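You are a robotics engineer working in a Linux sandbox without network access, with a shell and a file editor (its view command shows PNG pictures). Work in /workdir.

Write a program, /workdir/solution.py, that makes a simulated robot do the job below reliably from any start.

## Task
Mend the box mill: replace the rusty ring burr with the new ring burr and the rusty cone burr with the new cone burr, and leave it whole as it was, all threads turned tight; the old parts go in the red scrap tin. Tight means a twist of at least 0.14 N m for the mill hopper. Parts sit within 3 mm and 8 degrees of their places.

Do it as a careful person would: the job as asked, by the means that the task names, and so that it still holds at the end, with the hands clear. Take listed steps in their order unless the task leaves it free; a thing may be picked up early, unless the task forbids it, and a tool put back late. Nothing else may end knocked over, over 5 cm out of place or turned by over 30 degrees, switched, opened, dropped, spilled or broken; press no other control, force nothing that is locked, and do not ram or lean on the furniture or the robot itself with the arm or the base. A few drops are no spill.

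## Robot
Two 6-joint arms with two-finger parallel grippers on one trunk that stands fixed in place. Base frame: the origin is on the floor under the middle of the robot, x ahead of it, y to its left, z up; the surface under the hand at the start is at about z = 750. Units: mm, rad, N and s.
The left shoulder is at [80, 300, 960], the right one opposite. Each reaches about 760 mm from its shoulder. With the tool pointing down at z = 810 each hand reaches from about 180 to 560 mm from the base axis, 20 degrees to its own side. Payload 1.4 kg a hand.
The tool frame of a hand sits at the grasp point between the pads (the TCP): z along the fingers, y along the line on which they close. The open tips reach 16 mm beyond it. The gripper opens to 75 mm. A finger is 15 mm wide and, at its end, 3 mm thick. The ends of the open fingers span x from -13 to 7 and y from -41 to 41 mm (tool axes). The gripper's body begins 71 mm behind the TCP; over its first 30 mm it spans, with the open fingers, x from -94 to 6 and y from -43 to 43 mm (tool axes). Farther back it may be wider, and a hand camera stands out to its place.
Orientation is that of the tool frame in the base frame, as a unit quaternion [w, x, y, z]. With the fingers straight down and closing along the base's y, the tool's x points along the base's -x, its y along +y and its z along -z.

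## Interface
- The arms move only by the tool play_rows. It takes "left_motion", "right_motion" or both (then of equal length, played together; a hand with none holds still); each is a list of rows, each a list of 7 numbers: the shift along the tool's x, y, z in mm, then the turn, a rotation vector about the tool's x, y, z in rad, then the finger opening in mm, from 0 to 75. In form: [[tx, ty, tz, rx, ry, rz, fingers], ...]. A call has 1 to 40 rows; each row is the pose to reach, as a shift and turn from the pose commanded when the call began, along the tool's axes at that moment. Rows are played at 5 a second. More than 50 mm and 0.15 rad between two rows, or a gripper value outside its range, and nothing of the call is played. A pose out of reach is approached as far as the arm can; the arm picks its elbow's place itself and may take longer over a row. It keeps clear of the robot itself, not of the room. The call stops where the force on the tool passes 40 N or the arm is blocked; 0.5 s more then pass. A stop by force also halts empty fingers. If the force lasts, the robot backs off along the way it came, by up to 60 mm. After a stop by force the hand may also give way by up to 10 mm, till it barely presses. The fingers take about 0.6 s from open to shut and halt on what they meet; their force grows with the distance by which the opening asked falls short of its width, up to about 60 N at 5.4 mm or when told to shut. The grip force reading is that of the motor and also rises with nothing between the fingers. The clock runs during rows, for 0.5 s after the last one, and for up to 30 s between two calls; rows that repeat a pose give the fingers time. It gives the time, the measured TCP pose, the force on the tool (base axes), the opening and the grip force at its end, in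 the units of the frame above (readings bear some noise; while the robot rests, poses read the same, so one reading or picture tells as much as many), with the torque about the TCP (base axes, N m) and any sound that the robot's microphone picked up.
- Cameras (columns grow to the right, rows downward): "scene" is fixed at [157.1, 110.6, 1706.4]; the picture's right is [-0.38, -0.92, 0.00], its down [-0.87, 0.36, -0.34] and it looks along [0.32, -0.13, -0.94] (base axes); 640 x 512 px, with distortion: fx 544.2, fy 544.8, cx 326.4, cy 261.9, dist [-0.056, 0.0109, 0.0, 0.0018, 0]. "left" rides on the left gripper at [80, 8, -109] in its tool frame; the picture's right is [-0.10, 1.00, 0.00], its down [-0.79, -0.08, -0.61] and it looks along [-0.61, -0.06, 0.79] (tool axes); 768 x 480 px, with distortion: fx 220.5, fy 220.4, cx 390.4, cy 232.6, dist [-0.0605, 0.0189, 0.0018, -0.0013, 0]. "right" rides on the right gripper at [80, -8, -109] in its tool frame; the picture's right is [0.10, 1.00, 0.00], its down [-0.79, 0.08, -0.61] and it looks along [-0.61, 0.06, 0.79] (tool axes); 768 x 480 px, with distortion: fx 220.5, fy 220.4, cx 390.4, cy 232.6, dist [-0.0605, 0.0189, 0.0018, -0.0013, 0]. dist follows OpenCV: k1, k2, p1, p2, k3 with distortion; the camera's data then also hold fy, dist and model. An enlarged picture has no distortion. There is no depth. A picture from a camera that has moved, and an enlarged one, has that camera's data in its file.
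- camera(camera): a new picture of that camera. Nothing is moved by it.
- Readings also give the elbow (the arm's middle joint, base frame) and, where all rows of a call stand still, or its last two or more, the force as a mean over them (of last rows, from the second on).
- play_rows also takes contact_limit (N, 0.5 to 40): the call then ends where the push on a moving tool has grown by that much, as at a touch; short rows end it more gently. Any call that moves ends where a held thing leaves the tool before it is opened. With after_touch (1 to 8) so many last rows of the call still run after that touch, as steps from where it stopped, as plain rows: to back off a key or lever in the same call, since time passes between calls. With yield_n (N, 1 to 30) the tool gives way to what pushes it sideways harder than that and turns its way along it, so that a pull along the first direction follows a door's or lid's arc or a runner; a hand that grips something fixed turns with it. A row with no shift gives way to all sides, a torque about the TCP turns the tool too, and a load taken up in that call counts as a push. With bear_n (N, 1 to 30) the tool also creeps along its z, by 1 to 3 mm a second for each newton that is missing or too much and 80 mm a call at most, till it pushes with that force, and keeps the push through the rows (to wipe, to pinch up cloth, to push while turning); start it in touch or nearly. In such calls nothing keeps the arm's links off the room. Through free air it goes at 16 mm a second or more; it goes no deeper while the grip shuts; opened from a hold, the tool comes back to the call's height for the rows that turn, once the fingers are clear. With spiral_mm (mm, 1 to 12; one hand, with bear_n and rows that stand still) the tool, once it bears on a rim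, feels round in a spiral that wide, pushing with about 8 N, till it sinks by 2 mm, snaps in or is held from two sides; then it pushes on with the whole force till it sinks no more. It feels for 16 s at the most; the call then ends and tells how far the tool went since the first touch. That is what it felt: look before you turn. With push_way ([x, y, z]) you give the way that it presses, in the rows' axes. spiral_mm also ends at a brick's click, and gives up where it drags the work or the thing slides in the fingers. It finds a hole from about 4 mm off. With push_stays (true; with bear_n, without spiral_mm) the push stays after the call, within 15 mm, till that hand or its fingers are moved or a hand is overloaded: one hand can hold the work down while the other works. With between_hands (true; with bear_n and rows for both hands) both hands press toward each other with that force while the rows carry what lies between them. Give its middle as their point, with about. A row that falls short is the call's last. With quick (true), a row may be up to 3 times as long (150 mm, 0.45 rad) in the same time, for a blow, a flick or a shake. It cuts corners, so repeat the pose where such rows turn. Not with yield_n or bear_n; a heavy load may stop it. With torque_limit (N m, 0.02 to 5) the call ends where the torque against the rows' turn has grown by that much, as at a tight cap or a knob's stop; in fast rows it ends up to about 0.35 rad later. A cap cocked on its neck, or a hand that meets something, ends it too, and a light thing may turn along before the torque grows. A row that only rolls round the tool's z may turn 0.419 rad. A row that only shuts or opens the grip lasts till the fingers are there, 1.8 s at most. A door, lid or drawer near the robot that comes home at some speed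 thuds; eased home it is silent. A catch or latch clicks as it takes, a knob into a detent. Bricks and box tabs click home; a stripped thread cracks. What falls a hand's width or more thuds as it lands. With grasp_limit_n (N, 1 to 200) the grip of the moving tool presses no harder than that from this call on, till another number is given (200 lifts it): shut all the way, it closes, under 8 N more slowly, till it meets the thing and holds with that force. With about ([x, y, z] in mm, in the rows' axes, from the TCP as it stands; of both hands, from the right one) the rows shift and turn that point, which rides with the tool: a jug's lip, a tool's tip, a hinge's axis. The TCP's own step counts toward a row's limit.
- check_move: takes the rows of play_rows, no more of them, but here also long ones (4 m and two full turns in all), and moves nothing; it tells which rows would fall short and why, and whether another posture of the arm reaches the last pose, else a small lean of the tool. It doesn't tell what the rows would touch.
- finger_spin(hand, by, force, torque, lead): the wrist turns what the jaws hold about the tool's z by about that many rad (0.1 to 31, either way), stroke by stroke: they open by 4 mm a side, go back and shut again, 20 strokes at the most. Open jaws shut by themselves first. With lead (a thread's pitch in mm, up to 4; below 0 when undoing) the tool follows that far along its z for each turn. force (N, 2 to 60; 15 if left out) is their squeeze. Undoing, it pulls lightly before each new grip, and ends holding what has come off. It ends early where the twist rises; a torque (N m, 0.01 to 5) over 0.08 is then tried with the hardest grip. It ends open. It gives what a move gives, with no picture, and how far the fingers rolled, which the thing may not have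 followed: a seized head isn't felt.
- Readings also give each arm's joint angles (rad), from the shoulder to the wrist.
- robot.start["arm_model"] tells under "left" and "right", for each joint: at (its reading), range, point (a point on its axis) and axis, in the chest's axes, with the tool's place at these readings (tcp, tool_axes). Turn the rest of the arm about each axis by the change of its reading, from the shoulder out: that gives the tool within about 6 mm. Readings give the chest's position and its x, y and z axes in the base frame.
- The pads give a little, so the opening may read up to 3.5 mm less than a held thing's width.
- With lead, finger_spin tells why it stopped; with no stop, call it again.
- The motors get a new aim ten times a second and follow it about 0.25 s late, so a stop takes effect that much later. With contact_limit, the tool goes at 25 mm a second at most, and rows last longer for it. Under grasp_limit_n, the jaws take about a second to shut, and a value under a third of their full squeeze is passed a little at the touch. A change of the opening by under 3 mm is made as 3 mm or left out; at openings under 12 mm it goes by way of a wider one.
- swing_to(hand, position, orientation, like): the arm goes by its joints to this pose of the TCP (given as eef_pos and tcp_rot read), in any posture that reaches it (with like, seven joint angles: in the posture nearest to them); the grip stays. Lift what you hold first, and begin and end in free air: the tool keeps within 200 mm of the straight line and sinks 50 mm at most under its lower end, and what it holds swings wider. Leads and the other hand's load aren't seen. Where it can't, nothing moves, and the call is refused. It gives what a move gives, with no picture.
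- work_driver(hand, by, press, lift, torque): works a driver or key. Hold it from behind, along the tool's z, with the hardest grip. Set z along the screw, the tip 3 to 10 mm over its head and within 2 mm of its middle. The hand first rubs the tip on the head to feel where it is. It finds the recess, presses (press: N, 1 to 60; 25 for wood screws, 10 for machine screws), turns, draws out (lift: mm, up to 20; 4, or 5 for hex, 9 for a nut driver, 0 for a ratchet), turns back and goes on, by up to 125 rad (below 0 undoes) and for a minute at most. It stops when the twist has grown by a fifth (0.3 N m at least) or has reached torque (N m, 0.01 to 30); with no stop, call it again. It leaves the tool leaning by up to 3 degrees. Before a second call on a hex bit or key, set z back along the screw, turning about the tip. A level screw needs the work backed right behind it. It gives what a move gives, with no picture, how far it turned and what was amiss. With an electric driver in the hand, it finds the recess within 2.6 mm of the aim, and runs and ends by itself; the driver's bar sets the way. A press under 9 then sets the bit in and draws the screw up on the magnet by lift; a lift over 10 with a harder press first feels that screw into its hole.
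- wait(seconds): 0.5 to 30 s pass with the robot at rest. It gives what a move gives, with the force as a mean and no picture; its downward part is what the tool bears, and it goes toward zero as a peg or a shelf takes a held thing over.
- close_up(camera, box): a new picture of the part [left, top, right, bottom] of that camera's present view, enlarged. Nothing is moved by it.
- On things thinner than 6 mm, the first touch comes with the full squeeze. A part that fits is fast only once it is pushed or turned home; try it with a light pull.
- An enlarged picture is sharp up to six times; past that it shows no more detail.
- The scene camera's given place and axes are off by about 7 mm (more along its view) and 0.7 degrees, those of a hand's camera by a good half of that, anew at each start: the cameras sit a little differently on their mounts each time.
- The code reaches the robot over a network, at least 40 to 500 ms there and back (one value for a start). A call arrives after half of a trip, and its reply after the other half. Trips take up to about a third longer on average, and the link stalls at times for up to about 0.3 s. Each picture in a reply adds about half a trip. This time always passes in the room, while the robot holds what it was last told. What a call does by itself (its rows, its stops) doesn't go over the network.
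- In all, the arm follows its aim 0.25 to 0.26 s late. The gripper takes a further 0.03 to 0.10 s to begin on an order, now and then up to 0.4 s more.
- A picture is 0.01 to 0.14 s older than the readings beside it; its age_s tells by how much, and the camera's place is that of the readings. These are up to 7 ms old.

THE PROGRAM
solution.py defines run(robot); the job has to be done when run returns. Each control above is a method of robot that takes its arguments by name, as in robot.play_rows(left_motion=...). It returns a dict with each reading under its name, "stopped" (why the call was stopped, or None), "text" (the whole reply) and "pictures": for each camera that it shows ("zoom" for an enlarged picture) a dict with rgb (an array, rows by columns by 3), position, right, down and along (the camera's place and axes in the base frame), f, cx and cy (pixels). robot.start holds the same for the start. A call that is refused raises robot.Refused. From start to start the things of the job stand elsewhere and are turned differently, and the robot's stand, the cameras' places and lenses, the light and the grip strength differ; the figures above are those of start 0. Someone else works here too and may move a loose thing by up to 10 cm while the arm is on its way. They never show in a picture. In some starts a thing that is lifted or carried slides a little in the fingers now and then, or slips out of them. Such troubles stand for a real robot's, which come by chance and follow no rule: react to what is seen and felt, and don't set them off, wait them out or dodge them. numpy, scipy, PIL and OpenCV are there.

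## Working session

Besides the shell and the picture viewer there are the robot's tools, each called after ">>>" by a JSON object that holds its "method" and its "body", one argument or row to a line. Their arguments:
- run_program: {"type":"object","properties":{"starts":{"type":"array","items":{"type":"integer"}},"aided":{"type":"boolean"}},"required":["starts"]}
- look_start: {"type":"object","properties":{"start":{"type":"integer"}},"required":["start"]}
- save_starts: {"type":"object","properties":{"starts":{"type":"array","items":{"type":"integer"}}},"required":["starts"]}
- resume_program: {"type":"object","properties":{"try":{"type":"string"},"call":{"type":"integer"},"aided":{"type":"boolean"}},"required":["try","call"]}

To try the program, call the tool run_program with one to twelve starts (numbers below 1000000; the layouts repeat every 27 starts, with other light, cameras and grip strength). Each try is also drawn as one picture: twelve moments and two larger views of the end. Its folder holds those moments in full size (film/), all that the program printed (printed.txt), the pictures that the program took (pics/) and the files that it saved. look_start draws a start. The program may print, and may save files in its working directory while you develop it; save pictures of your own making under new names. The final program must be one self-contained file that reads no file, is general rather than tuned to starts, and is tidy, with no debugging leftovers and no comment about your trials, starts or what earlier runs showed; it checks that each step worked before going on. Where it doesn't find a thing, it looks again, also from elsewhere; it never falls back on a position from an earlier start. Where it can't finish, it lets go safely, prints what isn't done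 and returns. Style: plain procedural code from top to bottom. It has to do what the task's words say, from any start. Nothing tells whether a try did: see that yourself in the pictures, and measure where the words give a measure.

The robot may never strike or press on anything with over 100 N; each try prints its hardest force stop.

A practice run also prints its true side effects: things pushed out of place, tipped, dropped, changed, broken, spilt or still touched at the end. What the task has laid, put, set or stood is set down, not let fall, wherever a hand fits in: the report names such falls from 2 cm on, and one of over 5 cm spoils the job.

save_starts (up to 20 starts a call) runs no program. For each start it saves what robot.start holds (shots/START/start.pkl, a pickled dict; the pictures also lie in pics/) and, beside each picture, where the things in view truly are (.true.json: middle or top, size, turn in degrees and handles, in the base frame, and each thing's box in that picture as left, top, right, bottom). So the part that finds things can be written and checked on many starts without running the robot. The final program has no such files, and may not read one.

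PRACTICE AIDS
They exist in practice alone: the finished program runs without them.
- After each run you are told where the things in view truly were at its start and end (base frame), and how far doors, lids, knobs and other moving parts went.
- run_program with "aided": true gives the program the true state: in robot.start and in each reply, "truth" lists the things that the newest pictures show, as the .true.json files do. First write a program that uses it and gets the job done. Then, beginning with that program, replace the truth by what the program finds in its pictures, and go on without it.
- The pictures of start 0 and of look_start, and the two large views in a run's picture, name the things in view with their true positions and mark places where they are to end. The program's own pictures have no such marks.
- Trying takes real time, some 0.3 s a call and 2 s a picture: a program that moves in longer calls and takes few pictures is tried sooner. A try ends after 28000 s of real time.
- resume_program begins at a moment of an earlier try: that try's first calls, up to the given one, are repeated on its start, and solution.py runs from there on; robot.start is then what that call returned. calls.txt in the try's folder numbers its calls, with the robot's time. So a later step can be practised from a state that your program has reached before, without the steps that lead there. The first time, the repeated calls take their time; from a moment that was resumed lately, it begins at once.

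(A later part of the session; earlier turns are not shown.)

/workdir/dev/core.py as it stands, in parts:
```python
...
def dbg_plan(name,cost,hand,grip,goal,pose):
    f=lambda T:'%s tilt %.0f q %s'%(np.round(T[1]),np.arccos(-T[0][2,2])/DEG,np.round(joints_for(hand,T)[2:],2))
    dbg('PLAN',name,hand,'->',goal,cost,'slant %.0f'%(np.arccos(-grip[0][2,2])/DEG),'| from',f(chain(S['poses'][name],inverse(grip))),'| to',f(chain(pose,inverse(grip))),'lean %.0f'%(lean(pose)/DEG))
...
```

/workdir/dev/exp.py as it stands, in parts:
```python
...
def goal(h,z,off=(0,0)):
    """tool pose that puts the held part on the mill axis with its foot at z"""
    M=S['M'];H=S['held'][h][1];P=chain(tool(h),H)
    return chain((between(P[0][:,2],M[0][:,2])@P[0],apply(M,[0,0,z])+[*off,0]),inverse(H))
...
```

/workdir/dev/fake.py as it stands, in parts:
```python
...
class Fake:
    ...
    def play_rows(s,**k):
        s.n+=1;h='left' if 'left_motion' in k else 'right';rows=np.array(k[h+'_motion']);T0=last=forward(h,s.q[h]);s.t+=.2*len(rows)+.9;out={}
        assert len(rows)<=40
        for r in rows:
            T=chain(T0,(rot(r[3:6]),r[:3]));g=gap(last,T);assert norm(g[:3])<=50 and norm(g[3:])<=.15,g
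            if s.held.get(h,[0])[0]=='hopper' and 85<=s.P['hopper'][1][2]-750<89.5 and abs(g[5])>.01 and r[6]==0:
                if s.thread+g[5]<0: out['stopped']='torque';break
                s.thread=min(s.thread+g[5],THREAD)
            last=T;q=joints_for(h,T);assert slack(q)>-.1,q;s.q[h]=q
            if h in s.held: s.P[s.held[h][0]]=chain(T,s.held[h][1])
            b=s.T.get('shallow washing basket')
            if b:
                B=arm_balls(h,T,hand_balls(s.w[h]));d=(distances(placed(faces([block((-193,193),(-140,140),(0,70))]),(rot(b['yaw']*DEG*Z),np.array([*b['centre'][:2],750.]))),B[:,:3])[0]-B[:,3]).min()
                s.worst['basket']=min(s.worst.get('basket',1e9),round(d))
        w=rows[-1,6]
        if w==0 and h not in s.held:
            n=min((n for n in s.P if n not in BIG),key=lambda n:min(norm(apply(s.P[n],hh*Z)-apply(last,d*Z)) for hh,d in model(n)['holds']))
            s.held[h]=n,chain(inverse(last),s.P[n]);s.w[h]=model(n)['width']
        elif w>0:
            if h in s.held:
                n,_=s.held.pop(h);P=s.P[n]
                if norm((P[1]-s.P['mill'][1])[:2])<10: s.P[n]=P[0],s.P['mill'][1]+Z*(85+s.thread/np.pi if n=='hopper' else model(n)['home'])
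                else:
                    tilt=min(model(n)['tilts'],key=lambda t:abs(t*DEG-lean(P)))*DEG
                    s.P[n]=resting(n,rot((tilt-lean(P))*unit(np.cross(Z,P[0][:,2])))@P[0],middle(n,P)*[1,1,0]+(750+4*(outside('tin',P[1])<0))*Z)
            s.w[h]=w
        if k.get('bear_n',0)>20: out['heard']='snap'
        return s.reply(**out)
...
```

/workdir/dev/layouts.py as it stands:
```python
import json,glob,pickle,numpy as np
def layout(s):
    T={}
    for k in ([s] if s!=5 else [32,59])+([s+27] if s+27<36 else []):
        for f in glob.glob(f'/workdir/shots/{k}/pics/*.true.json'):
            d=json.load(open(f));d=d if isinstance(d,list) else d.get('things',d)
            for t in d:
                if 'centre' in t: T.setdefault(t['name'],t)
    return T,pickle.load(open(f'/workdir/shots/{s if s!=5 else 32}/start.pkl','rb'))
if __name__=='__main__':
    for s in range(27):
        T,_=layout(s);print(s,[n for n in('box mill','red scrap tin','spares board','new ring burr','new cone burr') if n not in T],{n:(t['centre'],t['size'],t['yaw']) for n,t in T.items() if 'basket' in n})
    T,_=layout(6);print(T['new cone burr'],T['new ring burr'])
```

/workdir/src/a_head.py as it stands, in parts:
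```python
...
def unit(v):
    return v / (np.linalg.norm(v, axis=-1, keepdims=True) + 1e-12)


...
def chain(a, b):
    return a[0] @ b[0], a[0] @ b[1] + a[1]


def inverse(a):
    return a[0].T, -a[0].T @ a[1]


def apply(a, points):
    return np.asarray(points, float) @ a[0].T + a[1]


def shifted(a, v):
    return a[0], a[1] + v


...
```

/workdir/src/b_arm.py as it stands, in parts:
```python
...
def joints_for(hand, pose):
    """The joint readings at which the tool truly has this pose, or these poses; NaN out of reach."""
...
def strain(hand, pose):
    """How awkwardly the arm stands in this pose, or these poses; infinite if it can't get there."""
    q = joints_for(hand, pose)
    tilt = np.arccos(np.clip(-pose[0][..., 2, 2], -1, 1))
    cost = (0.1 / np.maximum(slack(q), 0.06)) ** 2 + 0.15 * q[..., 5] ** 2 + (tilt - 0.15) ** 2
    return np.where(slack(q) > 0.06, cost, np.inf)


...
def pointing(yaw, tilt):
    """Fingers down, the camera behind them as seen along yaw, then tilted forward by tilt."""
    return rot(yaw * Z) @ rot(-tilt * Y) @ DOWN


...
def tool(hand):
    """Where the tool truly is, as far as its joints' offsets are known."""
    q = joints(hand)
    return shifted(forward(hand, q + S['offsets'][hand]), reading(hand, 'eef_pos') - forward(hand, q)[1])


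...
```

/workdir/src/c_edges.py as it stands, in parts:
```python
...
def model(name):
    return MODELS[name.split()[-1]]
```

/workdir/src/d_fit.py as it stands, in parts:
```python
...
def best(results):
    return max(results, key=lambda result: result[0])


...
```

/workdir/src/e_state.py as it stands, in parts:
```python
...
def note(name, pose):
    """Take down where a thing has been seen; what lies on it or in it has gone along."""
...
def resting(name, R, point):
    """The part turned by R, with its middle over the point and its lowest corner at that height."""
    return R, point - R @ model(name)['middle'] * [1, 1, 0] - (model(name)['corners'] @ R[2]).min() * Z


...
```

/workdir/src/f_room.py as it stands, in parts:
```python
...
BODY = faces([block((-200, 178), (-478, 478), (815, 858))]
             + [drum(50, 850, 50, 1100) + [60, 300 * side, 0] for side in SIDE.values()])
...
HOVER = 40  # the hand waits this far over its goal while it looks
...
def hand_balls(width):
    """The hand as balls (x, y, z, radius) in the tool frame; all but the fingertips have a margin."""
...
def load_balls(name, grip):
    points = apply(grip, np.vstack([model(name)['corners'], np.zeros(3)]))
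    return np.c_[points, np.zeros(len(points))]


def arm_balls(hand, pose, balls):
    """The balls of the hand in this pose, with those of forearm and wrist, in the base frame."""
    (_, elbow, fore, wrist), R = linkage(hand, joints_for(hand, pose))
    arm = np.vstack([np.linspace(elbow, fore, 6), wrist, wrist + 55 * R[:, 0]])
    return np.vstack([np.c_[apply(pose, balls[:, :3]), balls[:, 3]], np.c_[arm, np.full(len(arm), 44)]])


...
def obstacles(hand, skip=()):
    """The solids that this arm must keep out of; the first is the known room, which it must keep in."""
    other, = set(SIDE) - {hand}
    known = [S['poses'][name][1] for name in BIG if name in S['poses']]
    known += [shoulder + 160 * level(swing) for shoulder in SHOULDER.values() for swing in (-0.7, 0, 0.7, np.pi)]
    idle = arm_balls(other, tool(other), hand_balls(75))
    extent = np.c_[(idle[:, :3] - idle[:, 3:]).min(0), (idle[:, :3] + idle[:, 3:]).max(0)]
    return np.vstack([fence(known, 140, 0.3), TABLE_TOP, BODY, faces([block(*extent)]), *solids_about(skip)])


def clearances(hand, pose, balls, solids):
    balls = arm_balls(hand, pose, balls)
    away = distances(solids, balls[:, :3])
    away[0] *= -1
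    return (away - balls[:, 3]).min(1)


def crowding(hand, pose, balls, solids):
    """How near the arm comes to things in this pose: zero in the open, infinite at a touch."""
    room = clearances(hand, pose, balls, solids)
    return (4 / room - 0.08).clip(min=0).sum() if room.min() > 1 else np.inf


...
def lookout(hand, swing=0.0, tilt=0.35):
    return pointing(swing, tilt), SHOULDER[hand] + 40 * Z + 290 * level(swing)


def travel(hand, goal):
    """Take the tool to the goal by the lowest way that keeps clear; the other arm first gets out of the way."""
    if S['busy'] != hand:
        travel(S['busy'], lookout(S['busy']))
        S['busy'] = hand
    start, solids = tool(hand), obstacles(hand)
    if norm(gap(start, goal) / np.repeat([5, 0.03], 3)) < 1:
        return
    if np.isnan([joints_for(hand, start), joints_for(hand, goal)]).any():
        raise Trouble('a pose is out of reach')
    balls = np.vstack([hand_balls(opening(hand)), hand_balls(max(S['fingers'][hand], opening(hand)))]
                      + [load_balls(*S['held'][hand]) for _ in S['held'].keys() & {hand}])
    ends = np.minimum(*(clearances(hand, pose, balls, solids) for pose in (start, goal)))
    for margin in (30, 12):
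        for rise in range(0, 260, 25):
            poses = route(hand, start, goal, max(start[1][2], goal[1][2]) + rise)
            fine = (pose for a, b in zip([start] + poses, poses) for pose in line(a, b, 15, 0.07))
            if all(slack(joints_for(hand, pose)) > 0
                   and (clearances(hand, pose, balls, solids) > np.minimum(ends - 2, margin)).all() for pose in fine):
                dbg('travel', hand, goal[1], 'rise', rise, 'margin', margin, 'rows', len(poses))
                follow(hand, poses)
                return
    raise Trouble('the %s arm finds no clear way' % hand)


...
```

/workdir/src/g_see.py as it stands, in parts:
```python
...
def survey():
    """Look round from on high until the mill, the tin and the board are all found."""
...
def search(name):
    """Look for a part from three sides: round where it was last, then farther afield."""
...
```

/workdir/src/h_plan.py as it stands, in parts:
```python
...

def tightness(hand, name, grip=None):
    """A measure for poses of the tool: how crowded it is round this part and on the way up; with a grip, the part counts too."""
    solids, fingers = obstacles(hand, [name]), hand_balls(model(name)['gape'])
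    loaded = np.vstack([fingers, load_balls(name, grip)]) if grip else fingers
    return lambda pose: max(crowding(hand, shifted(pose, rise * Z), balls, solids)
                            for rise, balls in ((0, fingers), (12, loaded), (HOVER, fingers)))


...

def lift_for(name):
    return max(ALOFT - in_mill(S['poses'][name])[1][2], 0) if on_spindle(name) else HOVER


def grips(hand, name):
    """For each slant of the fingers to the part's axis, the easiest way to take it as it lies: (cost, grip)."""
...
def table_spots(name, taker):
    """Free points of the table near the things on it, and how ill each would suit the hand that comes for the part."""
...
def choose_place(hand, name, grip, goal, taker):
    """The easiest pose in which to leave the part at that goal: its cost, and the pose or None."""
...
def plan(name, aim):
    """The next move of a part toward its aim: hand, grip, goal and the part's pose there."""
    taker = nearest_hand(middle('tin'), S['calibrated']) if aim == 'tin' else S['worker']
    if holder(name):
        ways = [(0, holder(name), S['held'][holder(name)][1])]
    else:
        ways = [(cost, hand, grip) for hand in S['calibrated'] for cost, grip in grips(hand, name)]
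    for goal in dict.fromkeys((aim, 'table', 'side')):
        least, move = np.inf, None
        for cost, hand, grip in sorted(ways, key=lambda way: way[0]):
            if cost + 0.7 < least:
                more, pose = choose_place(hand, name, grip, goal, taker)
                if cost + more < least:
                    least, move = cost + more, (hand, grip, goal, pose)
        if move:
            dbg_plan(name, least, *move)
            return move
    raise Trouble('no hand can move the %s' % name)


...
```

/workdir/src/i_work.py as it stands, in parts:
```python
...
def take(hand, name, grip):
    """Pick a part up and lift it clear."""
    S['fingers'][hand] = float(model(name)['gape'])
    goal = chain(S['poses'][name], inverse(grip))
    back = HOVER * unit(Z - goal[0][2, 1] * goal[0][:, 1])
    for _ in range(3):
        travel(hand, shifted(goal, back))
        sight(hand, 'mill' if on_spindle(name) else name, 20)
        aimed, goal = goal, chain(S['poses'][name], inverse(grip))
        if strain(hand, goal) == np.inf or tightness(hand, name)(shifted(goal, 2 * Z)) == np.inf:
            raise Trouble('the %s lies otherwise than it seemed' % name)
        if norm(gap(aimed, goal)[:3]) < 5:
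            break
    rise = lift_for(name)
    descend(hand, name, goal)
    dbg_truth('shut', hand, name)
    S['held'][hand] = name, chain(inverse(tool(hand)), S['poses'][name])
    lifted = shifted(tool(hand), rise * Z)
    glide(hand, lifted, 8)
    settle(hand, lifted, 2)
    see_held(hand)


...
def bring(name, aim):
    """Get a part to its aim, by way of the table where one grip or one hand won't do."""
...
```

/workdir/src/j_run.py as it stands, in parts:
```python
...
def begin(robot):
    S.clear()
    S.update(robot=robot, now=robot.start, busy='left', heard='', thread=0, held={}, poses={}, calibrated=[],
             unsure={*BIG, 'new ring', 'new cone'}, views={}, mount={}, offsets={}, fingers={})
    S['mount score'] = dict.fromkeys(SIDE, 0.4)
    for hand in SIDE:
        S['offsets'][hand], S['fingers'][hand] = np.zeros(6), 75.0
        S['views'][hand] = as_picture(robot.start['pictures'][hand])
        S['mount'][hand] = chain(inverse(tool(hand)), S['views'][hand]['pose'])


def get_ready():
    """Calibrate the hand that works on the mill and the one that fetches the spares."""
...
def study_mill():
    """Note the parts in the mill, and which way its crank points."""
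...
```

```bash
cd /workdir; export OMP_NUM_THREADS=1; python3 - <<'E'
p='dev/fake.py';s=open(p).read()
s=s.replace("n=min((n for n in s.P if n not in BIG),key","n=min((n for n in s.P if n not in BIG and abs(model(n)['gape']-s.w[h])<3),key")
open(p,'w').write(s)
E
python3 -m cProfile -o /tmp/prof dev/fake.py p 0; python3 -c "
import pstats;pstats.Stats('/tmp/prof').sort_stats('cumtime').print_stats(28)" | tail -32 | cut -c1-150
```

```text
##### 0 calls 282 pics 94 t 494 cpu 128 {'basket': 127} plans 20
   [38] PLAN new ring right -> table 1.25 slant 15 | from [ 483. -138.  793.] tilt 15 q [ 1.48  0.62  1.53 -0.15] | to [319.  58. 777.] tilt 15 q [ 1.57  0.54  1.54 -0.1 ] lean 0
   [44] PLAN new ring right -> table 0.83 slant 15 | from [ 483. -138.  833.] tilt 15 q [ 1.42  0.74  1.53 -0.15] | to [319.  58. 777.] tilt 15 q [ 1.57  0.54  1.54 -0.1 ] lean 0
   [61] PLAN new cone right -> table 1.39 slant 10 | from [ 476. -212.  806.] tilt 10 q [1.5  0.73 1.58 0.03] | to [319. -42. 790.] tilt 10 q [ 1.86  0.54  1.53 -0.25] lean 0
   [67] PLAN new cone right -> table 1.25 slant 10 | from [ 476. -212.  846.] tilt 10 q [1.43 0.85 1.58 0.03] | to [319. -42. 790.] tilt 10 q [ 1.86  0.54  1.53 -0.25] lean 0
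   [74] PLAN crank left -> table 2.41 slant 10 | from [463. 222. 912.] tilt 10 q [1.35 1.07 1.65 0.48] | to [359. 329. 771.] tilt 10 q [2.2  0.38 1.69 0.74] lean 0
   [81] PLAN crank left -> table 1.75 slant 10 | from [463. 222. 938.] tilt 10 q [1.26 1.17 1.65 0.48] | to [359. 329. 771.] tilt 10 q [2.2  0.38 1.69 0.74] lean 0
   [88] stroke 100 10
   [123] PLAN hopper left -> table 1.99 slant 15 | from [462. 224. 878.] tilt 15 q [ 1.59  0.79  1.57 -0.02] | to [418.  82. 789.] tilt 15 q [ 1.69  0.51  1.53 -0.15] lean 0
   [129] PLAN hopper left -> table 1.42 slant 15 | from [462. 224. 956.] tilt 15 q [ 1.34  1.08  1.57 -0.02] | to [418.  82. 789.] tilt 15 q [ 1.69  0.51  1.53 -0.15] lean 0
   [136] PLAN rusty cone left -> tin 2.27 slant 20 | from [460. 224. 876.] tilt 20 q [ 1.73  0.64  1.56 -0.02] | to [524.  24. 795.] tilt 20 q [0.94 0.78 1.58 0.01] lean 0
   [142] PLAN rusty cone left -> tin 0.69 slant 20 | from [460. 224. 958.] tilt 20 q [ 1.48  0.95  1.56 -0.02] | to [524.  24. 795.] tilt 20 q [0.94 0.78 1.58 0.01] lean 0
   [150] PLAN rusty ring left -> tin 2.64 slant 20 | from [462. 224. 862.] tilt 20 q [ 1.75  0.59  1.56 -0.02] | to [566.  10. 784.] tilt 30 q [0.94 0.57 1.66 0.16] lean 10
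   [156] PLAN rusty ring left -> tin 1.65 slant 20 | from [462. 224. 944.] tilt 20 q [ 1.52  0.9   1.56 -0.02] | to [566.  10. 784.] tilt 30 q [0.94 0.57 1.66 0.16] lean 10
   [164] PLAN new ring left -> mill 1.4 slant 15 | from [319.  62. 777.] tilt 15 q [ 2.05  0.33  1.51 -0.24] | to [463. 224. 862.] tilt 15 q [ 1.62  0.74  1.54 -0.13] lean 0
   [170] PLAN new ring left -> mill 0.92 slant 15 | from [319.  62. 817.] tilt 15 q [ 2.01  0.48  1.51 -0.24] | to [463. 224. 862.] tilt 15 q [ 1.62  0.74  1.54 -0.13] lean 0
   [182] PLAN new cone left -> mill 1.57 slant 10 | from [319. -38. 791.] tilt 10 q [ 1.52  0.68  1.56 -0.09] | to [463. 223. 876.] tilt 10 q [1.46 0.92 1.57 0.02] lean 0
   [188] PLAN new cone left -> mill 1.27 slant 10 | from [319. -38. 831.] tilt 10 q [ 1.46  0.81  1.56 -0.09] | to [463. 223. 876.] tilt 10 q [1.46 0.92 1.57 0.02] lean 0
   [201] PLAN hopper left -> mill 0.84 slant 10 | from [419.  81. 789.] tilt 10 q [ 1.56  0.67  1.51 -0.36] | to [463. 223. 878.] tilt 10 q [1.45 0.93 1.59 0.1 ] lean 0
   [207] PLAN hopper left -> mill 0.6 slant 10 | from [419.  81. 829.] tilt 10 q [ 1.5   0.8   1.51 -0.36] | to [463. 223. 878.] tilt 10 q [1.45 0.93 1.59 0.1 ] lean 0
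   [220] stroke 100 10
   [260] PLAN crank left -> mill 1.54 slant 10 | from [359. 329. 771.] tilt 10 q [2.2  0.38 1.69 0.74] | to [463. 222. 912.] tilt 10 q [1.35 1.07 1.65 0.48] lean 0
   [266] PLAN crank left -> mill 0.66 slant 10 | from [359. 329. 811.] tilt 10 q [2.16 0.54 1.69 0.74] | to [463. 222. 912.] tilt 10 q [1.35 1.07 1.65 0.48] lean 0

   ncalls  tottime  percall  cumtime  percall filename:lineno(function)
    389/1    0.005    0.000  128.438  128.438 {built-in method builtins.exec}
        1    0.000    0.000  128.438  128.438 dev/fake.py:1(<module>)
        1    0.000    0.000  127.695  127.695 /workdir/src/j_run.py:107(run)
       15    0.000    0.000  127.619    8.508 /workdir/src/j_run.py:66(persist)
       10    0.001    0.000  124.001   12.400 /workdir/src/i_work.py:134(bring)
       20    0.026    0.001  120.181    6.009 /workdir/src/h_plan.py:96(plan)
     2684    0.541    0.000  116.866    0.044 /workdir/src/h_plan.py:15(easiest)
      356    0.666    0.002  110.135    0.309 /workdir/src/h_plan.py:63(choose_place)
    83680    0.182    0.000  109.787    0.001 /workdir/src/h_plan.py:11(<lambda>)
    87374    0.271    0.000  109.610    0.001 {built-in method builtins.max}
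   334720    0.873    0.000  109.337    0.000 /workdir/src/h_plan.py:11(<genexpr>)
   251040    0.852    0.000  108.233    0.000 /workdir/src/f_room.py:57(crowding)
   252472    2.966    0.000  106.758    0.000 /workdir/src/f_room.py:50(clearances)
   254231    3.607    0.000   77.583    0.000 /workdir/src/f_room.py:27(arm_balls)
   275885   16.243    0.000   32.076    0.000 /workdir/src/b_arm.py:25(joints_for)
   254351   20.075    0.000   26.024    0.000 /workdir/src/a_head.py:124(distances)
   260467    8.865    0.000   20.649    0.000 /workdir/src/b_arm.py:9(linkage)
  1158806    1.404    0.000   12.505    0.000 /workdir/src/a_head.py:32(rot)
  1208080   10.966    0.000   10.966    0.000 {method 'reduce' of 'numpy.ufunc' objects}
  1158806   10.716    0.000   10.716    0.000 {Rodrigues}
       20    0.131    0.007   10.077    0.504 /workdir/src/h_plan.py:34(grips)
    17350    0.356    0.000    8.801    0.001 /workdir/src/b_arm.py:46(strain)
   255714    0.271    0.000    5.956    0.000 {method 'max' of 'numpy.ndarray' objects}
```

```bash
cd /workdir; export OMP_NUM_THREADS=1; cat > /tmp/t1.py <<'E'
import sys; sys.path.insert(0,'/workdir/dev')
from fake import *
r=Fake(4); begin(r); survey(); get_ready(); study_mill()
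h='right';name='new cone';note(name,r.P[name]);note('new ring',r.P['new ring']);print(r.P[name][1],r.P['new ring'][1], list(S['poses']))
pose=S['poses'][name]; tight=tightness(h,name)
for yaw in range(-180,180,20):
  for sl in (-30,-10,10,30,50):
    R=pointing(yaw*DEG,sl*DEG); T=(R,apply(pose,30*Z)-10*R[:,2])
    if strain(h,T)<np.inf: print(yaw,sl,'%.1f %.1f %.1f'%(strain(h,T),strain(h,shifted(T,40*Z)),tight(T)), clearances(h,T,hand_balls(36),obstacles(h,[name]))[:7].round(),clearances(h,shifted(T,40*Z),hand_balls(36),obstacles(h,[name]))[2].round(),joints_for(h,T))
E
time python3 /tmp/t1.py | tail -40
```

```text
-120 10 0.1 0.1 inf [ 49.  39. -19. 497.  11. 501. 232.] -11.0 [-1.32 -0.04  2.6   0.45  1.69  0.76]
-120 30 0.4 0.4 inf [ 88.  39. -28. 460. -25. 458. 205.] -14.0 [-1.05 -0.22  2.8   0.27  2.02  0.98]
-120 50 1.3 1.0 inf [ 94.  35. -33. 479. -24. 479. 193.] -16.0 [-0.71 -0.14  2.91  0.16  2.42  1.29]
-100 -30 0.2 0.2 inf [-76.  38.   4. 659.  79. 664. 300.] -3.0 [-1.46  0.62  2.    1.03  1.43  0.25]
-100 -10 0.0 0.0 inf [-13.  39.   1. 582.  38. 585. 260.] -3.0 [-1.41  0.29  2.3   0.71  1.51  0.33]
-100 10 0.1 0.1 inf [ 54.  39. -14. 497.  10. 501. 221.] -6.0 [-1.31 -0.03  2.6   0.41  1.64  0.43]
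-100 30 0.6 0.3 inf [ 94.  39. -25. 437. -37. 432. 213.] -10.0 [-1.13 -0.32  2.89  0.14  1.86  0.55]
-80 -30 0.2 0.2 inf [-64.  38.   4. 666.  86. 665. 296.] -3.0 [-1.32  0.65  1.95  1.06  1.54  0.06]
-80 -10 0.0 0.0 inf [ -5.  39.   1. 587.  43. 588. 258.] -3.0 [-1.31  0.31  2.28  0.73  1.56  0.08]
-80 10 0.1 0.0 inf [ 49.  39. -14. 497.   9. 501. 247.] -6.0 [-1.29 -0.03  2.6   0.4   1.59  0.11]
-80 30 0.9 0.3 inf [ 86.  39. -25. 421. -41. 417. 245.] -10.0 [-1.24 -0.38  2.93  0.07  1.65  0.14]
-60 -30 0.2 0.2 inf [-50.  38.  -1. 664.  84. 656. 297.] -8.0 [-1.19  0.64  1.96  1.05  1.64 -0.12]
-60 -10 0.0 0.0 inf [ 10.  39.  -6. 585.  42. 584. 275.] -8.0 [-1.21  0.31  2.28  0.73  1.6  -0.17]
-60 10 0.1 0.0 inf [ 52.  39. -19. 497.  10. 501. 246.] -11.0 [-1.26 -0.03  2.6   0.4   1.53 -0.21]
-60 30 0.8 0.3 inf [ 82.  39. -28. 419. -40. 417. 257.] -14.0 [-1.36 -0.37  2.92  0.09  1.42 -0.27]
-40 -30 0.2 0.2 inf [-28.  38.  -7. 652.  72. 639. 301.] -12.0 [-1.05  0.61  2.02  1.01  1.74 -0.31]
-40 -10 0.0 0.0 inf [ 23.  39. -17. 578.  34. 574. 268.] -12.0 [-1.12  0.28  2.32  0.7   1.64 -0.42]
-40 10 0.1 0.1 inf [ 63.  39. -25. 497.  10. 501. 246.] -14.0 [-1.24 -0.03  2.6   0.42  1.48 -0.54]
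-40 30 0.5 0.3 inf [ 83.  39. -29. 434. -36. 434. 267.] -17.0 [-1.46 -0.29  2.87  0.17  1.22 -0.69]
-20 -30 0.2 0.2 inf [-10.  38. -21. 632.  63. 616. 274.] -14.0 [-0.92  0.55  2.13  0.92  1.84 -0.51]
-20 -10 0.1 0.1 inf [ 43.  39. -23. 564.  37. 560. 270.] -15.0 [-1.03  0.23  2.38  0.66  1.68 -0.68]
-20 10 0.2 0.1 inf [ 73.  39. -28. 497.  11. 500. 246.] -15.0 [-1.23 -0.04  2.6   0.46  1.44 -0.87]
-20 30 0.5 0.4 inf [ 75.  39. -29. 461. -14. 464. 274.] -17.0 [-1.52 -0.18  2.77  0.33  1.09 -1.11]
-20 50 1.0 1.0 inf [ 60.  35. -33. 492.  -3. 496. 285.] -33.0 [-1.86 -0.05  2.82  0.3   0.7  -1.48]
0 -30 0.2 0.2 inf [ 18.  38. -31. 605.  53. 588. 266.] -18.0 [-0.8   0.46  2.28  0.79  1.94 -0.72]
0 -10 0.2 0.2 inf [ 62.  39. -28. 545.  36. 542. 258.] -16.0 [-0.96  0.16  2.47  0.61  1.71 -0.95]
0 10 0.3 0.3 inf [ 76.  39. -28. 496.  11. 500. 246.] -15.0 [-1.22 -0.04  2.6   0.52  1.41 -1.21]
0 30 0.6 0.5 inf [ 49.  39. -28. 493.   8. 498. 277.] -16.0 [-1.54 -0.05  2.65  0.52  1.05 -1.53]
0 50 2.5 2.5 inf [ 23.  35. -33. 555.  34. 557. 298.] -19.0 [-1.84  0.19  2.58  0.68  0.74 -1.97]
20 -30 0.3 0.3 inf [ 58.  38. -32. 574.  42. 559. 247.] -22.0 [-0.69  0.34  2.46  0.63  2.02 -0.97]
20 -10 0.3 0.3 inf [ 85.  39. -30. 522.  13. 521. 237.] -18.0 [-0.91  0.07  2.58  0.55  1.74 -1.25]
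20 10 0.4 0.4 inf [ 55.  39. -27. 496.  11. 500. 246.] -16.0 [-1.21 -0.04  2.6   0.58  1.4  -1.56]
20 30 1.2 1.2 inf [ 16.  39. -24. 524.  14. 529. 277.] -15.0 [-1.53  0.07  2.53  0.71  1.07 -1.92]
40 -30 0.4 0.4 inf [ 90.  38. -34. 541.  26. 531. 213.] -23.0 [-0.6   0.2   2.67  0.43  2.07 -1.26]
40 -10 0.5 0.4 inf [ 73.  39. -30. 495.   5. 498. 234.] -19.0 [-0.89 -0.04  2.69  0.49  1.75 -1.59]
40 10 1.1 1.1 inf [ 28.  39. -26. 496.  11. 500. 246.] -16.0 [-1.22 -0.04  2.6   0.64  1.41 -1.92]
60 -30 0.9 0.7 inf [ 95.  38. -36. 503.  -9. 503. 185.] -23.0 [-0.57  0.01  2.89  0.22  2.09 -1.63]
60 -10 1.9 1.9 inf [ 62.  39. -29. 472. -14. 472. 211.] -17.0 [-0.92 -0.17  2.8   0.44  1.73 -1.97]
160 -30 0.7 0.6 inf [ 44.  38. -36. 526.  -7. 527. 289.] -22.0 [-1.98  0.08  2.82  0.29  1.05  1.5 ]
160 -10 0.7 0.7 inf [ 69.  39. -30. 475.  -5. 478. 281.] -18.0 [-1.65 -0.12  2.76  0.45  1.4   1.84]
real	0m1.482s
user	0m1.405s
sys	0m0.068s
```

```bash
cd /workdir; export OMP_NUM_THREADS=1; python3 - <<'E'
p='src/h_plan.py';s=open(p).read()
a=s.index('def tightness');b=s.index('def lift_for')
s=s[:a]+'''def upward(point):
    """The way in which to leave a point: straight up, but slanting outward by the edge of the robot's stand."""
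    beyond = BODY[0, :4] @ np.r_[point, 1]
    return Z + 0.6 * BODY[0, beyond.argmax(), :3] * (beyond.max() < 25)


def tightness(hand, name, grip=None):
    """A measure for poses of the tool: how crowded it is round this part and on the way up.
    With a grip, the part in the fingers counts too."""
    solids, fingers = obstacles(hand, [name]), hand_balls(model(name)['gape'])
    loaded = np.vstack([fingers, load_balls(name, grip)]) if grip else fingers

    def measure_at(pose):
        worst = 0
        for rise, balls in ((0, fingers), (12, loaded), (HOVER, fingers)):
            if worst < np.inf:
                worst = max(worst, crowding(hand, shifted(pose, rise * upward(pose[1])), balls, solids))
        return worst
    return measure_at


def easiest(hand, poses, costs, rise, tight):
    """Among the tool's poses, the one that is easiest to take and to leave upward: cost and pose."""
    costs = costs + np.maximum(strain(hand, poses), strain(hand, shifted(poses, rise * Z)))
    R, p = np.broadcast_to(poses[0], costs.shape + (3, 3)), np.broadcast_to(poses[1], costs.shape + (3,))
    least, choice, tried = np.inf, None, 0
    for i in zip(*np.unravel_index(np.argsort(costs, axis=None)[:500], costs.shape)):
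        if costs[i] >= least or tried > 40:
            break
        cost = costs[i] + tight((R[i], p[i]))
        tried += cost < np.inf
        if cost < least:
            least, choice = cost, (R[i], p[i])
    return least, choice


'''+s[b:]
s=s.replace('''        least, move = np.inf, None
        for cost, hand, grip in sorted(ways, key=lambda way: way[0]):
            if cost + 0.7 < least:
                more, pose = choose_place(hand, name, grip, goal, taker)
                if cost + more < least:
                    least, move = cost + more, (hand, grip, goal, pose)
        if move:
            dbg_plan(name, least, *move)
            return move
''','''        moves = []
        for cost, hand, grip in sorted(ways, key=lambda way: way[0]):
            if len(moves) < 8:
                more, pose = choose_place(hand, name, grip, goal, taker)
                moves += [(-cost - more, (hand, grip, goal, pose))] * bool(pose)
        if moves:
            dbg_plan(name, -best(moves)[0], *best(moves)[1])
            return best(moves)[1]
''')
open(p,'w').write(s)
p='src/f_room.py';s=open(p).read()
s=s.replace("known = [S['poses'][name][1] for name in BIG if name in S['poses']]","known = [S['poses'][name][1] for name in (*BIG, *skip) if name in S['poses']]")
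open(p,'w').write(s)
p='src/i_work.py';s=open(p).read()
s=s.replace("""    back = HOVER * unit(Z - goal[0][2, 1] * goal[0][:, 1])
""","""    up, closing = upward(goal[1]), goal[0][:, 1]
    back = HOVER * (up - (up @ closing) * closing)
""").replace("lifted = shifted(tool(hand), rise * Z)","lifted = shifted(tool(hand), rise * up)")
open(p,'w').write(s)
E
(python3 dev/fake.py p 4 > /tmp/a.txt &  python3 dev/fake.py q 0 1 2 3 > /tmp/b.txt; wait); cat /tmp/a.txt /tmp/b.txt
```

```text
##### 4 calls 57 pics 21 t 113 cpu 20 {'basket': 81} plans 2
   [28] PLAN new ring right -> table 2.18 slant 40 | from [ 222. -483.  787.] tilt 1 q [ 2.24  0.55  1.57 -0.05] | to [259.  -4. 780.] tilt 30 q [ 2.29 -0.01  1.34 -0.42] lean 10
   [34] PLAN new ring right -> table 1.41 slant 40 | from [ 222. -483.  827.] tilt 1 q [ 2.18  0.72  1.57 -0.05] | to [259.  -4. 780.] tilt 30 q [ 2.29 -0.01  1.34 -0.42] lean 10
   Trouble: no hand can move the new cone
   Trouble: no hand can move the new cone
   Trouble: no hand can move the new cone
   Trouble: no hand can move the new cone
   Trouble: no hand can move the new cone
   Trouble: no hand can move the new cone
   Not done: set the new cone burr ready; take the crank off; unscrew the hopper; take the hopper off; put the rusty cone burr in the tin; put the rusty ring burr in the tin; fit the new ring burr; fit the new cone burr; screw the ho
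##### 0 calls 282 pics 94 t 501 cpu 18 {'basket': 127} plans 20
##### 1 calls 284 pics 94 t 504 cpu 19 {'basket': 81} plans 20
##### 2 calls 298 pics 96 t 530 cpu 23 {'basket': 75} plans 21
   Trouble: the right arm finds no clear way
   Trouble: the left arm finds no clear way
##### 3 calls 293 pics 98 t 513 cpu 20 {'basket': 127} plans 20
   Trouble: the left arm finds no clear way
```

```bash
cd /workdir; export OMP_NUM_THREADS=1; grep -B6 -A8 Trouble /tmp/fake_2.txt | cut -c1-220; echo; grep -B6 -A8 Trouble /tmp/fake_3.txt | cut -c1-220; cat > /tmp/t1.py <<'E'
import sys; sys.path.insert(0,'/workdir/dev')
from fake import *
r=Fake(4); begin(r); survey(); get_ready(); study_mill()
h='right';name='new cone';note(name,r.P[name]);print(r.P[name][1],r.P['new ring'][1], list(S['poses']))
pose=S['poses'][name]; tight=tightness(h,name)
for yaw in (-100,-90,-80):
  for sl in (-30,-20,-15,-10,-5,0):
    R=pointing(yaw*DEG,sl*DEG); T=(R,apply(pose,30*Z)-10*R[:,2])
    if strain(h,T)<np.inf: print(yaw,sl,'%.1f %.1f %.1f'%(strain(h,T),strain(h,shifted(T,40*Z)),tight(T)), [clearances(h,shifted(T,k*upward(T[1])),hand_balls(36),obstacles(h,[name]))[[0,2,4]].round(1) for k in (0,12,40)])
E
python3 /tmp/t1.py | tail -19
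```

```text
[57] travel right [ 503.77 -114.32  915.34] rise 0 margin 30 rows 10
[59] travel right [534.43 -80.52 859.72] rise 0 margin 30 rows 6
[61] PLAN new cone right -> table 1.57 slant 30 | from [550. -73. 805.] tilt 30 q [1.3  0.43 1.62 0.08] | to [359. 175. 789.] tilt 30 q [ 1.1   0.53  1.37 -0.37] lean 0
[61] travel right [550.3  -72.71 844.66] rise 0 margin 30 rows 5
[65]     shut new cone middle [555. -71. 783.] lean 0 F None w 13.6
[67] PLAN new cone right -> table 1.3 slant 30 | from [550. -73. 845.] tilt 30 q [1.24 0.55 1.62 0.08] | to [359. 175. 789.] tilt 30 q [ 1.1   0.53  1.37 -0.37] lean 0
Trouble: the right arm finds no clear way
[68] PLAN new cone right -> table 1.3 slant 30 | from [550. -73. 885.] tilt 30 q [1.14 0.69 1.62 0.08] | to [359. 175. 789.] tilt 30 q [ 1.1   0.53  1.37 -0.37] lean 0
[68] travel right [359.13 175.08 828.66] rise 250 margin 30 rows 33
[73]     down new cone middle [360. 180. 764.] lean 0 F None w 13.6
[76]     left new cone middle [360. 180. 767.] lean 0 F None w 36.0
[76] ===== take the crank off 136.7
[76] PLAN crank left -> table 2.52 slant 15 | from [520. 372. 912.] tilt 15 q [1.1  1.06 1.63 0.2 ] | to [393. 427. 771.] tilt 15 q [2.01 0.38 1.73 0.67] lean 0
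[76] travel right [ 350. -300. 1000.] rise 25 margin 12 rows 23
[78] travel left [519.58 372.07 952.16] rise 0 margin 30 rows 10
--
[84] PLAN crank left -> table 1.52 slant 15 | from [520. 372. 938.] tilt 15 q [0.99 1.17 1.63 0.2 ] | to [447. 267. 771.] tilt 15 q [ 1.87  0.41  1.46 -0.42] lean 0
[84] travel left [447.3  266.5  811.16] rise 0 margin 30 rows 14
[88]     down crank middle [420. 260. 757.] lean 0 F None w 18.3
[91]     left crank middle [420. 260. 760.] lean 0 F None w 40.0
[91] ===== unscrew the hopper 163.2
[91] stroke 90 10
Trouble: the left arm finds no clear way
[92] stroke 90 10
[92] travel left [521.73 374.72 915.85] rise 0 margin 12 rows 12
[99]     turned hopper in mill [ 0.  0. 86.] lean 0.0 F None w 55.8
[107]     turned hopper in mill [ 0.  0. 87.] lean 0.0 F None w 55.8
[115]     turned hopper in mill [ 0.  0. 88.] lean 0.0 F None w 55.8
[123]     turned hopper in mill [ 0.  0. 89.] lean 0.0 F None w 55.8
[130]     turned hopper in mill [ 0.  0. 89.] lean 0.0 F None w 55.8
[131]     pulled 10.0 hopper in mill [ 0.  0. 89.] lean 0.0 F None w 55.8

[81] PLAN crank left -> table 1.93 slant 25 | from [545. 174. 938.] tilt 25 q [1.08 0.94 1.65 0.16] | to [419. 179. 771.] tilt 25 q [2.12 0.1  1.72 0.32] lean 0
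[81] travel left [418.76 179.28 810.56] rise 0 margin 30 rows 11
[85]     down crank middle [400. 160. 757.] lean 0 F None w 18.3
[88]     left crank middle [400. 160. 760.] lean 0 F None w 40.0
[88] ===== unscrew the hopper 151.1
[88] stroke 70 25
Trouble: the left arm finds no clear way
[89] stroke 70 25
[89] travel left [548.59 178.21 915.06] rise 25 margin 12 rows 20
[95]     turned hopper in mill [ 0.   0.  85.8] lean 0.0 F None w 55.8
[101]     turned hopper in mill [ 0.   0.  86.6] lean 0.0 F None w 55.8
[107]     turned hopper in mill [ 0.   0.  87.3] lean 0.0 F None w 55.8
[113]     turned hopper in mill [ 0.   0.  88.1] lean 0.0 F None w 55.8
[119]     turned hopper in mill [ 0.   0.  88.9] lean 0.0 F None w 55.8
[125]     turned hopper in mill [ 0.  0. 89.] lean 0.0 F None w 55.8
[ 116. -486.  766.] [ 213.36 -474.36  763.89] ['mill', 'tin', 'board', 'new ring', 'new cone', 'crank', 'rusty ring', 'rusty cone', 'hopper']
-100 -30 0.2 0.2 inf [array([-30.5,   3.9,  79. ]), array([-34. ,   4.9,  76.2]), array([-42.1,  21.2,  72.1])]
-100 -20 0.1 0.1 inf [array([-0.6,  3.4, 52.9]), array([-4.1,  5.5, 54.3]), array([-12.2,  21.2,  56.2])]
-100 -15 0.0 0.1 1.9 [array([15.7,  2.4, 57.7]), array([12.2,  5.3, 56.6]), array([ 4.1, 21.2, 56.5])]
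-100 -10 0.0 0.0 inf [array([32.8,  0.7, 37.6]), array([29.3,  5.1, 36.5]), array([21.2, 21.4, 43. ])]
-100 -5 0.0 0.0 inf [array([50.6, -1. , 38.9]), array([47. ,  4.9, 41.9]), array([38.8, 21.5, 48.1])]
-100 0 0.1 0.1 inf [array([67.2, -4.3, 32.3]), array([63.7,  2.9, 33. ]), array([55.8, 20.3, 37. ])]
-90 -30 0.2 0.2 inf [array([-30. ,   7.5,  83.9]), array([-33.4,   7.7,  81.2]), array([-41.4,  24.5,  77.3])]
-90 -20 0.1 0.1 inf [array([-1.4,  5.3, 51.1]), array([-4.8,  7.7, 52.6]), array([-12.8,  24.5,  54.5])]
-90 -15 0.0 0.0 1.4 [array([14.2,  4.2, 60.4]), array([10.8,  7.7, 60.9]), array([ 2.8, 24.5, 61. ])]
-90 -10 0.0 0.0 1.3 [array([30.5,  3.5, 41.3]), array([27.1,  7.8, 40.2]), array([19.1, 24.6, 42.2])]
-90 -5 0.0 0.0 1.5 [array([47.4,  2.8, 38.5]), array([44. ,  8. , 41.4]), array([36. , 24.8, 47.7])]
-90 0 0.1 0.1 inf [array([64.8,  1. , 32.9]), array([61.4,  8.2, 35.3]), array([53.4, 25. , 39.3])]
-80 -30 0.2 0.2 inf [array([-33. ,   3.9,  86.4]), array([-36.4,   4.9,  83.7]), array([-44.4,  21.2,  79.9])]
-80 -20 0.1 0.1 inf [array([-3.8,  3.4, 50.2]), array([-7.3,  5.5, 51.6]), array([-15.3,  21.2,  53.6])]
-80 -15 0.0 0.0 inf [array([12.1,  2.4, 59.7]), array([ 8.7,  5.3, 60.9]), array([ 0.7, 21.2, 62.5])]
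-80 -10 0.0 0.0 inf [array([28.7,  0.7, 43.3]), array([25.3,  5.1, 42.1]), array([17.3, 21.4, 42.1])]
-80 -5 0.0 0.0 inf [array([46. , -1. , 38.2]), array([42.6,  4.9, 41.2]), array([34.6, 21.5, 47.5])]
-80 0 0.1 0.0 inf [array([63.8, -4.3, 30.2]), array([60.4,  2.9, 36.5]), array([52.4, 20.3, 40.5])]
```

```bash
cd /workdir; export OMP_NUM_THREADS=1; python3 - <<'E'
p='src/f_room.py';s=open(p).read()
s=s.replace("idle = arm_balls(other, tool(other), hand_balls(75))","idle = arm_balls(other, parked(other) if other == S['busy'] else tool(other), hand_balls(75))")
s=s.replace("""def travel(hand, goal):""","""def parked(hand):
    return lookout(hand, 0.5 * SIDE[hand])


def travel(hand, goal):""")
s=s.replace("travel(S['busy'], lookout(S['busy']))","travel(S['busy'], parked(S['busy']))")
s=s.replace("for margin in (30, 12):","for margin in (30, 14, 6):")
open(p,'w').write(s)
p='src/j_run.py';s=open(p).read()
s=s.replace("""    for hand in SIDE:
        travel(hand, lookout(hand))""","""    travel(S['busy'], parked(S['busy']))""")
open(p,'w').write(s)
E
cat > /tmp/t1.py <<'E'
import sys; sys.path.insert(0,'/workdir/dev')
from fake import *
r=Fake(4); begin(r); survey(); get_ready(); study_mill(); bring('new ring','table')
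h='right';name='new cone';search(name);print(S['poses'][name])
g=grips(h,name);print(len(g))
p,c=table_spots(name,h);print(len(p),c.min())
for c,gr in g: print(c,choose_place(h,name,gr,'table',h))
E
python3 /tmp/t1.py | tail -19
```

```text
[35] travel right [259.36  -3.64 819.57] rise 175 margin 30 rows 32
[40]     down new ring middle [260.   -0.  760.5] lean 10 F None w 40.2
[43]     left new ring middle [260.  -0. 760.] lean 0 F None w 62.0
[43] travel right [ 185.23 -453.81  917.05] rise 75 margin 30 rows 32
[46] travel right [ 174.61 -414.48  915.34] rise 0 margin 30 rows 7
[48] travel right [ 146.84 -480.88  915.46] rise 150 margin 14 rows 26
[51] travel right [ 182.43 -446.33  919.23] rise 0 margin 14 rows 16
[53] travel right [ 107.53 -487.4   892.66] rise 0 margin 14 rows 7
(array([[1., 0., 0.],
       [0., 1., 0.],
       [0., 0., 1.]]), array([ 116., -486.,  766.]))
6
197 0.5000014178123181
1.4787477968287406 (inf, None)
2.1744507117206875 (inf, None)
1.2824798933449084 (inf, None)
1.3431489144261222 (inf, None)
1.5447934135381158 (inf, None)
1.9077622281682214 (inf, None)
```

```bash
cd /workdir; export OMP_NUM_THREADS=1; cat >> /tmp/t1.py <<'E'
gr=g[2][1];hold=inverse(gr)
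t=tightness(h,name,gr)
for yaw in range(-180,180,40):
  P=resting(name,rot(yaw*DEG*Z),p[c.argmin()]);T=chain(P,hold);print(P[1],strain(h,T),t(T), clearances(h,T,hand_balls(36),obstacles(h,[name])).round() if strain(h,T)<np.inf else '')
E
python3 /tmp/t1.py | tail -9
```

```text
[ 260. -560.  750.] inf inf 
[ 260. -560.  750.] inf inf 
[ 260. -560.  750.] inf inf 
[ 260. -560.  750.] 0.3564175709025966 inf [-30.  23.  47. 629.  49. 642. 285. 405. 427. 170. 170. 170. 170. 267.  50. 385. 421. 301. 372. 410. 448. 423. 402.]
[ 260. -560.  750.] 0.12255094608197781 inf [-82.  23.  68. 661.  82. 669. 296. 405. 427. 141. 135. 135. 135. 249.  64. 400. 420. 330. 377. 410. 427. 422. 402.]
[ 260. -560.  750.] 0.037386650902237806 inf [-115.   23.   37.  674.  102.  675.  287.  396.  418.  141.  124.  162.  124.  238.   82.  393.  411.  337.  371.  400.  435.  413.  392.]
[ 260. -560.  750.] 0.04241817647488212 inf [-114.   23.   37.  663.  104.  658.  281.  371.  393.  143.  143.  189.  143.  257.   85.  375.  386.  322.  351.  376.  432.  388.  367.]
[ 260. -560.  750.] 0.14070319054207725 inf [-79.  23.  66. 634.  82. 629. 271. 349. 371. 167. 167. 167. 167. 259.  69. 359. 365. 292. 322. 354. 409. 367. 346.]
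[ 260. -560.  750.] 0.40611225073862073 inf [-27.  23.  53. 600.  51. 599. 261. 340. 362. 113. 113. 113. 113. 227.  50. 346. 355. 261. 309. 344. 388. 357. 336.]
```

```bash
cd /workdir; export OMP_NUM_THREADS=1; python3 - <<'E'
p='src/h_plan.py';s=open(p).read()
s=s.replace("""    for i in zip(*np.unravel_index(np.argsort(costs, axis=None)[:500], costs.shape)):
        if costs[i] >= least or tried > 40:""","""    ranks = np.unique(np.geomspace(1, np.isfinite(costs).sum() + 1, 600).astype(int).clip(max=costs.size)) - 1
    for i in zip(*np.unravel_index(np.argsort(costs, axis=None)[ranks], costs.shape)):
        if costs[i] >= least or tried > 60:""")
open(p,'w').write(s)
E
(python3 dev/fake.py q 4 5 6 7 8 9 10 11 12 13 14 > /tmp/a.txt &  python3 dev/fake.py q 15 16 17 18 19 20 21 22 23 24 25 26 > /tmp/b.txt; wait); cat /tmp/a.txt /tmp/b.txt | cut -c1-150
```

```text
##### 4 calls 274 pics 90 t 495 cpu 29 {'basket': 81} plans 20
##### 5 calls 285 pics 94 t 511 cpu 22 {} plans 20
##### 6 calls 299 pics 98 t 542 cpu 26 {'basket': 76} plans 22
##### 7 calls 285 pics 94 t 514 cpu 26 {'basket': 92} plans 20
##### 8 calls 45 pics 14 t 77 cpu 24 {} plans 13
   Trouble: the right arm finds no clear way
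   Trouble: the right arm finds no clear way
   Trouble: the right arm finds no clear way
   Trouble: the right arm finds no clear way
   Trouble: the right arm finds no clear way
   Trouble: the right arm finds no clear way
   Not done: set the new ring burr ready; set the new cone burr ready; take the crank off; unscrew the hopper; take the hopper off; put the rusty cone
   Trouble: the right arm finds no clear way
   Trouble: the right arm finds no clear way
   Trouble: the right arm finds no clear way
   Trouble: the right arm finds no clear way
   Trouble: the right arm finds no clear way
   Trouble: the right arm finds no clear way
##### 9 calls 285 pics 94 t 517 cpu 26 {'basket': 113} plans 20
##### 10 calls 285 pics 94 t 513 cpu 23 {'basket': 100} plans 20
##### 11 calls 300 pics 98 t 548 cpu 34 {'basket': 78} plans 22
##### 12 calls 286 pics 94 t 515 cpu 23 {'basket': 107} plans 20
##### 13 calls 298 pics 98 t 536 cpu 28 {'basket': 147} plans 22
##### 14 calls 311 pics 100 t 557 cpu 25 {'basket': 102} plans 22
##### 15 calls 300 pics 98 t 542 cpu 28 {} plans 22
##### 16 calls 298 pics 98 t 531 cpu 28 {'basket': 111} plans 22
##### 17 calls 285 pics 94 t 513 cpu 23 {'basket': 128} plans 20
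##### 18 calls 461 pics 145 t 672 cpu 69 {} plans 62
   Trouble: the new cone does not get there
   Trouble: the new cone does not get there
   Trouble: the new cone does not get there
   Trouble: the new cone does not get there
   Trouble: the new cone does not get there
   Trouble: the new cone does not get there
   Not done: set the new cone burr ready; take the crank off; unscrew the hopper; take the hopper off; put the rusty cone burr in the tin; put the rus
##### 19 calls 285 pics 94 t 514 cpu 25 {'basket': 41} plans 20
##### 20 calls 300 pics 98 t 550 cpu 29 {'basket': 75} plans 22
##### 21 calls 285 pics 94 t 516 cpu 24 {'basket': 156} plans 20
##### 22 calls 299 pics 98 t 546 cpu 29 {'basket': 41} plans 22
##### 23 calls 299 pics 98 t 544 cpu 26 {'basket': 78} plans 22
##### 24 calls 298 pics 96 t 537 cpu 26 {'basket': 99} plans 20
##### 25 calls 283 pics 94 t 509 cpu 31 {'basket': 29} plans 20
##### 26 calls 284 pics 94 t 515 cpu 28 {'basket': 128} plans 20/workdir/dev/core.py:32: RuntimeWarning: invalid value encountered in arccos
  f=lambda T:'%s tilt %.0f q %s'%(np.round(T[1]),np.arccos(-T[0][2,2])/DEG,np.round(joints_for(hand,T)[2:],2))
```

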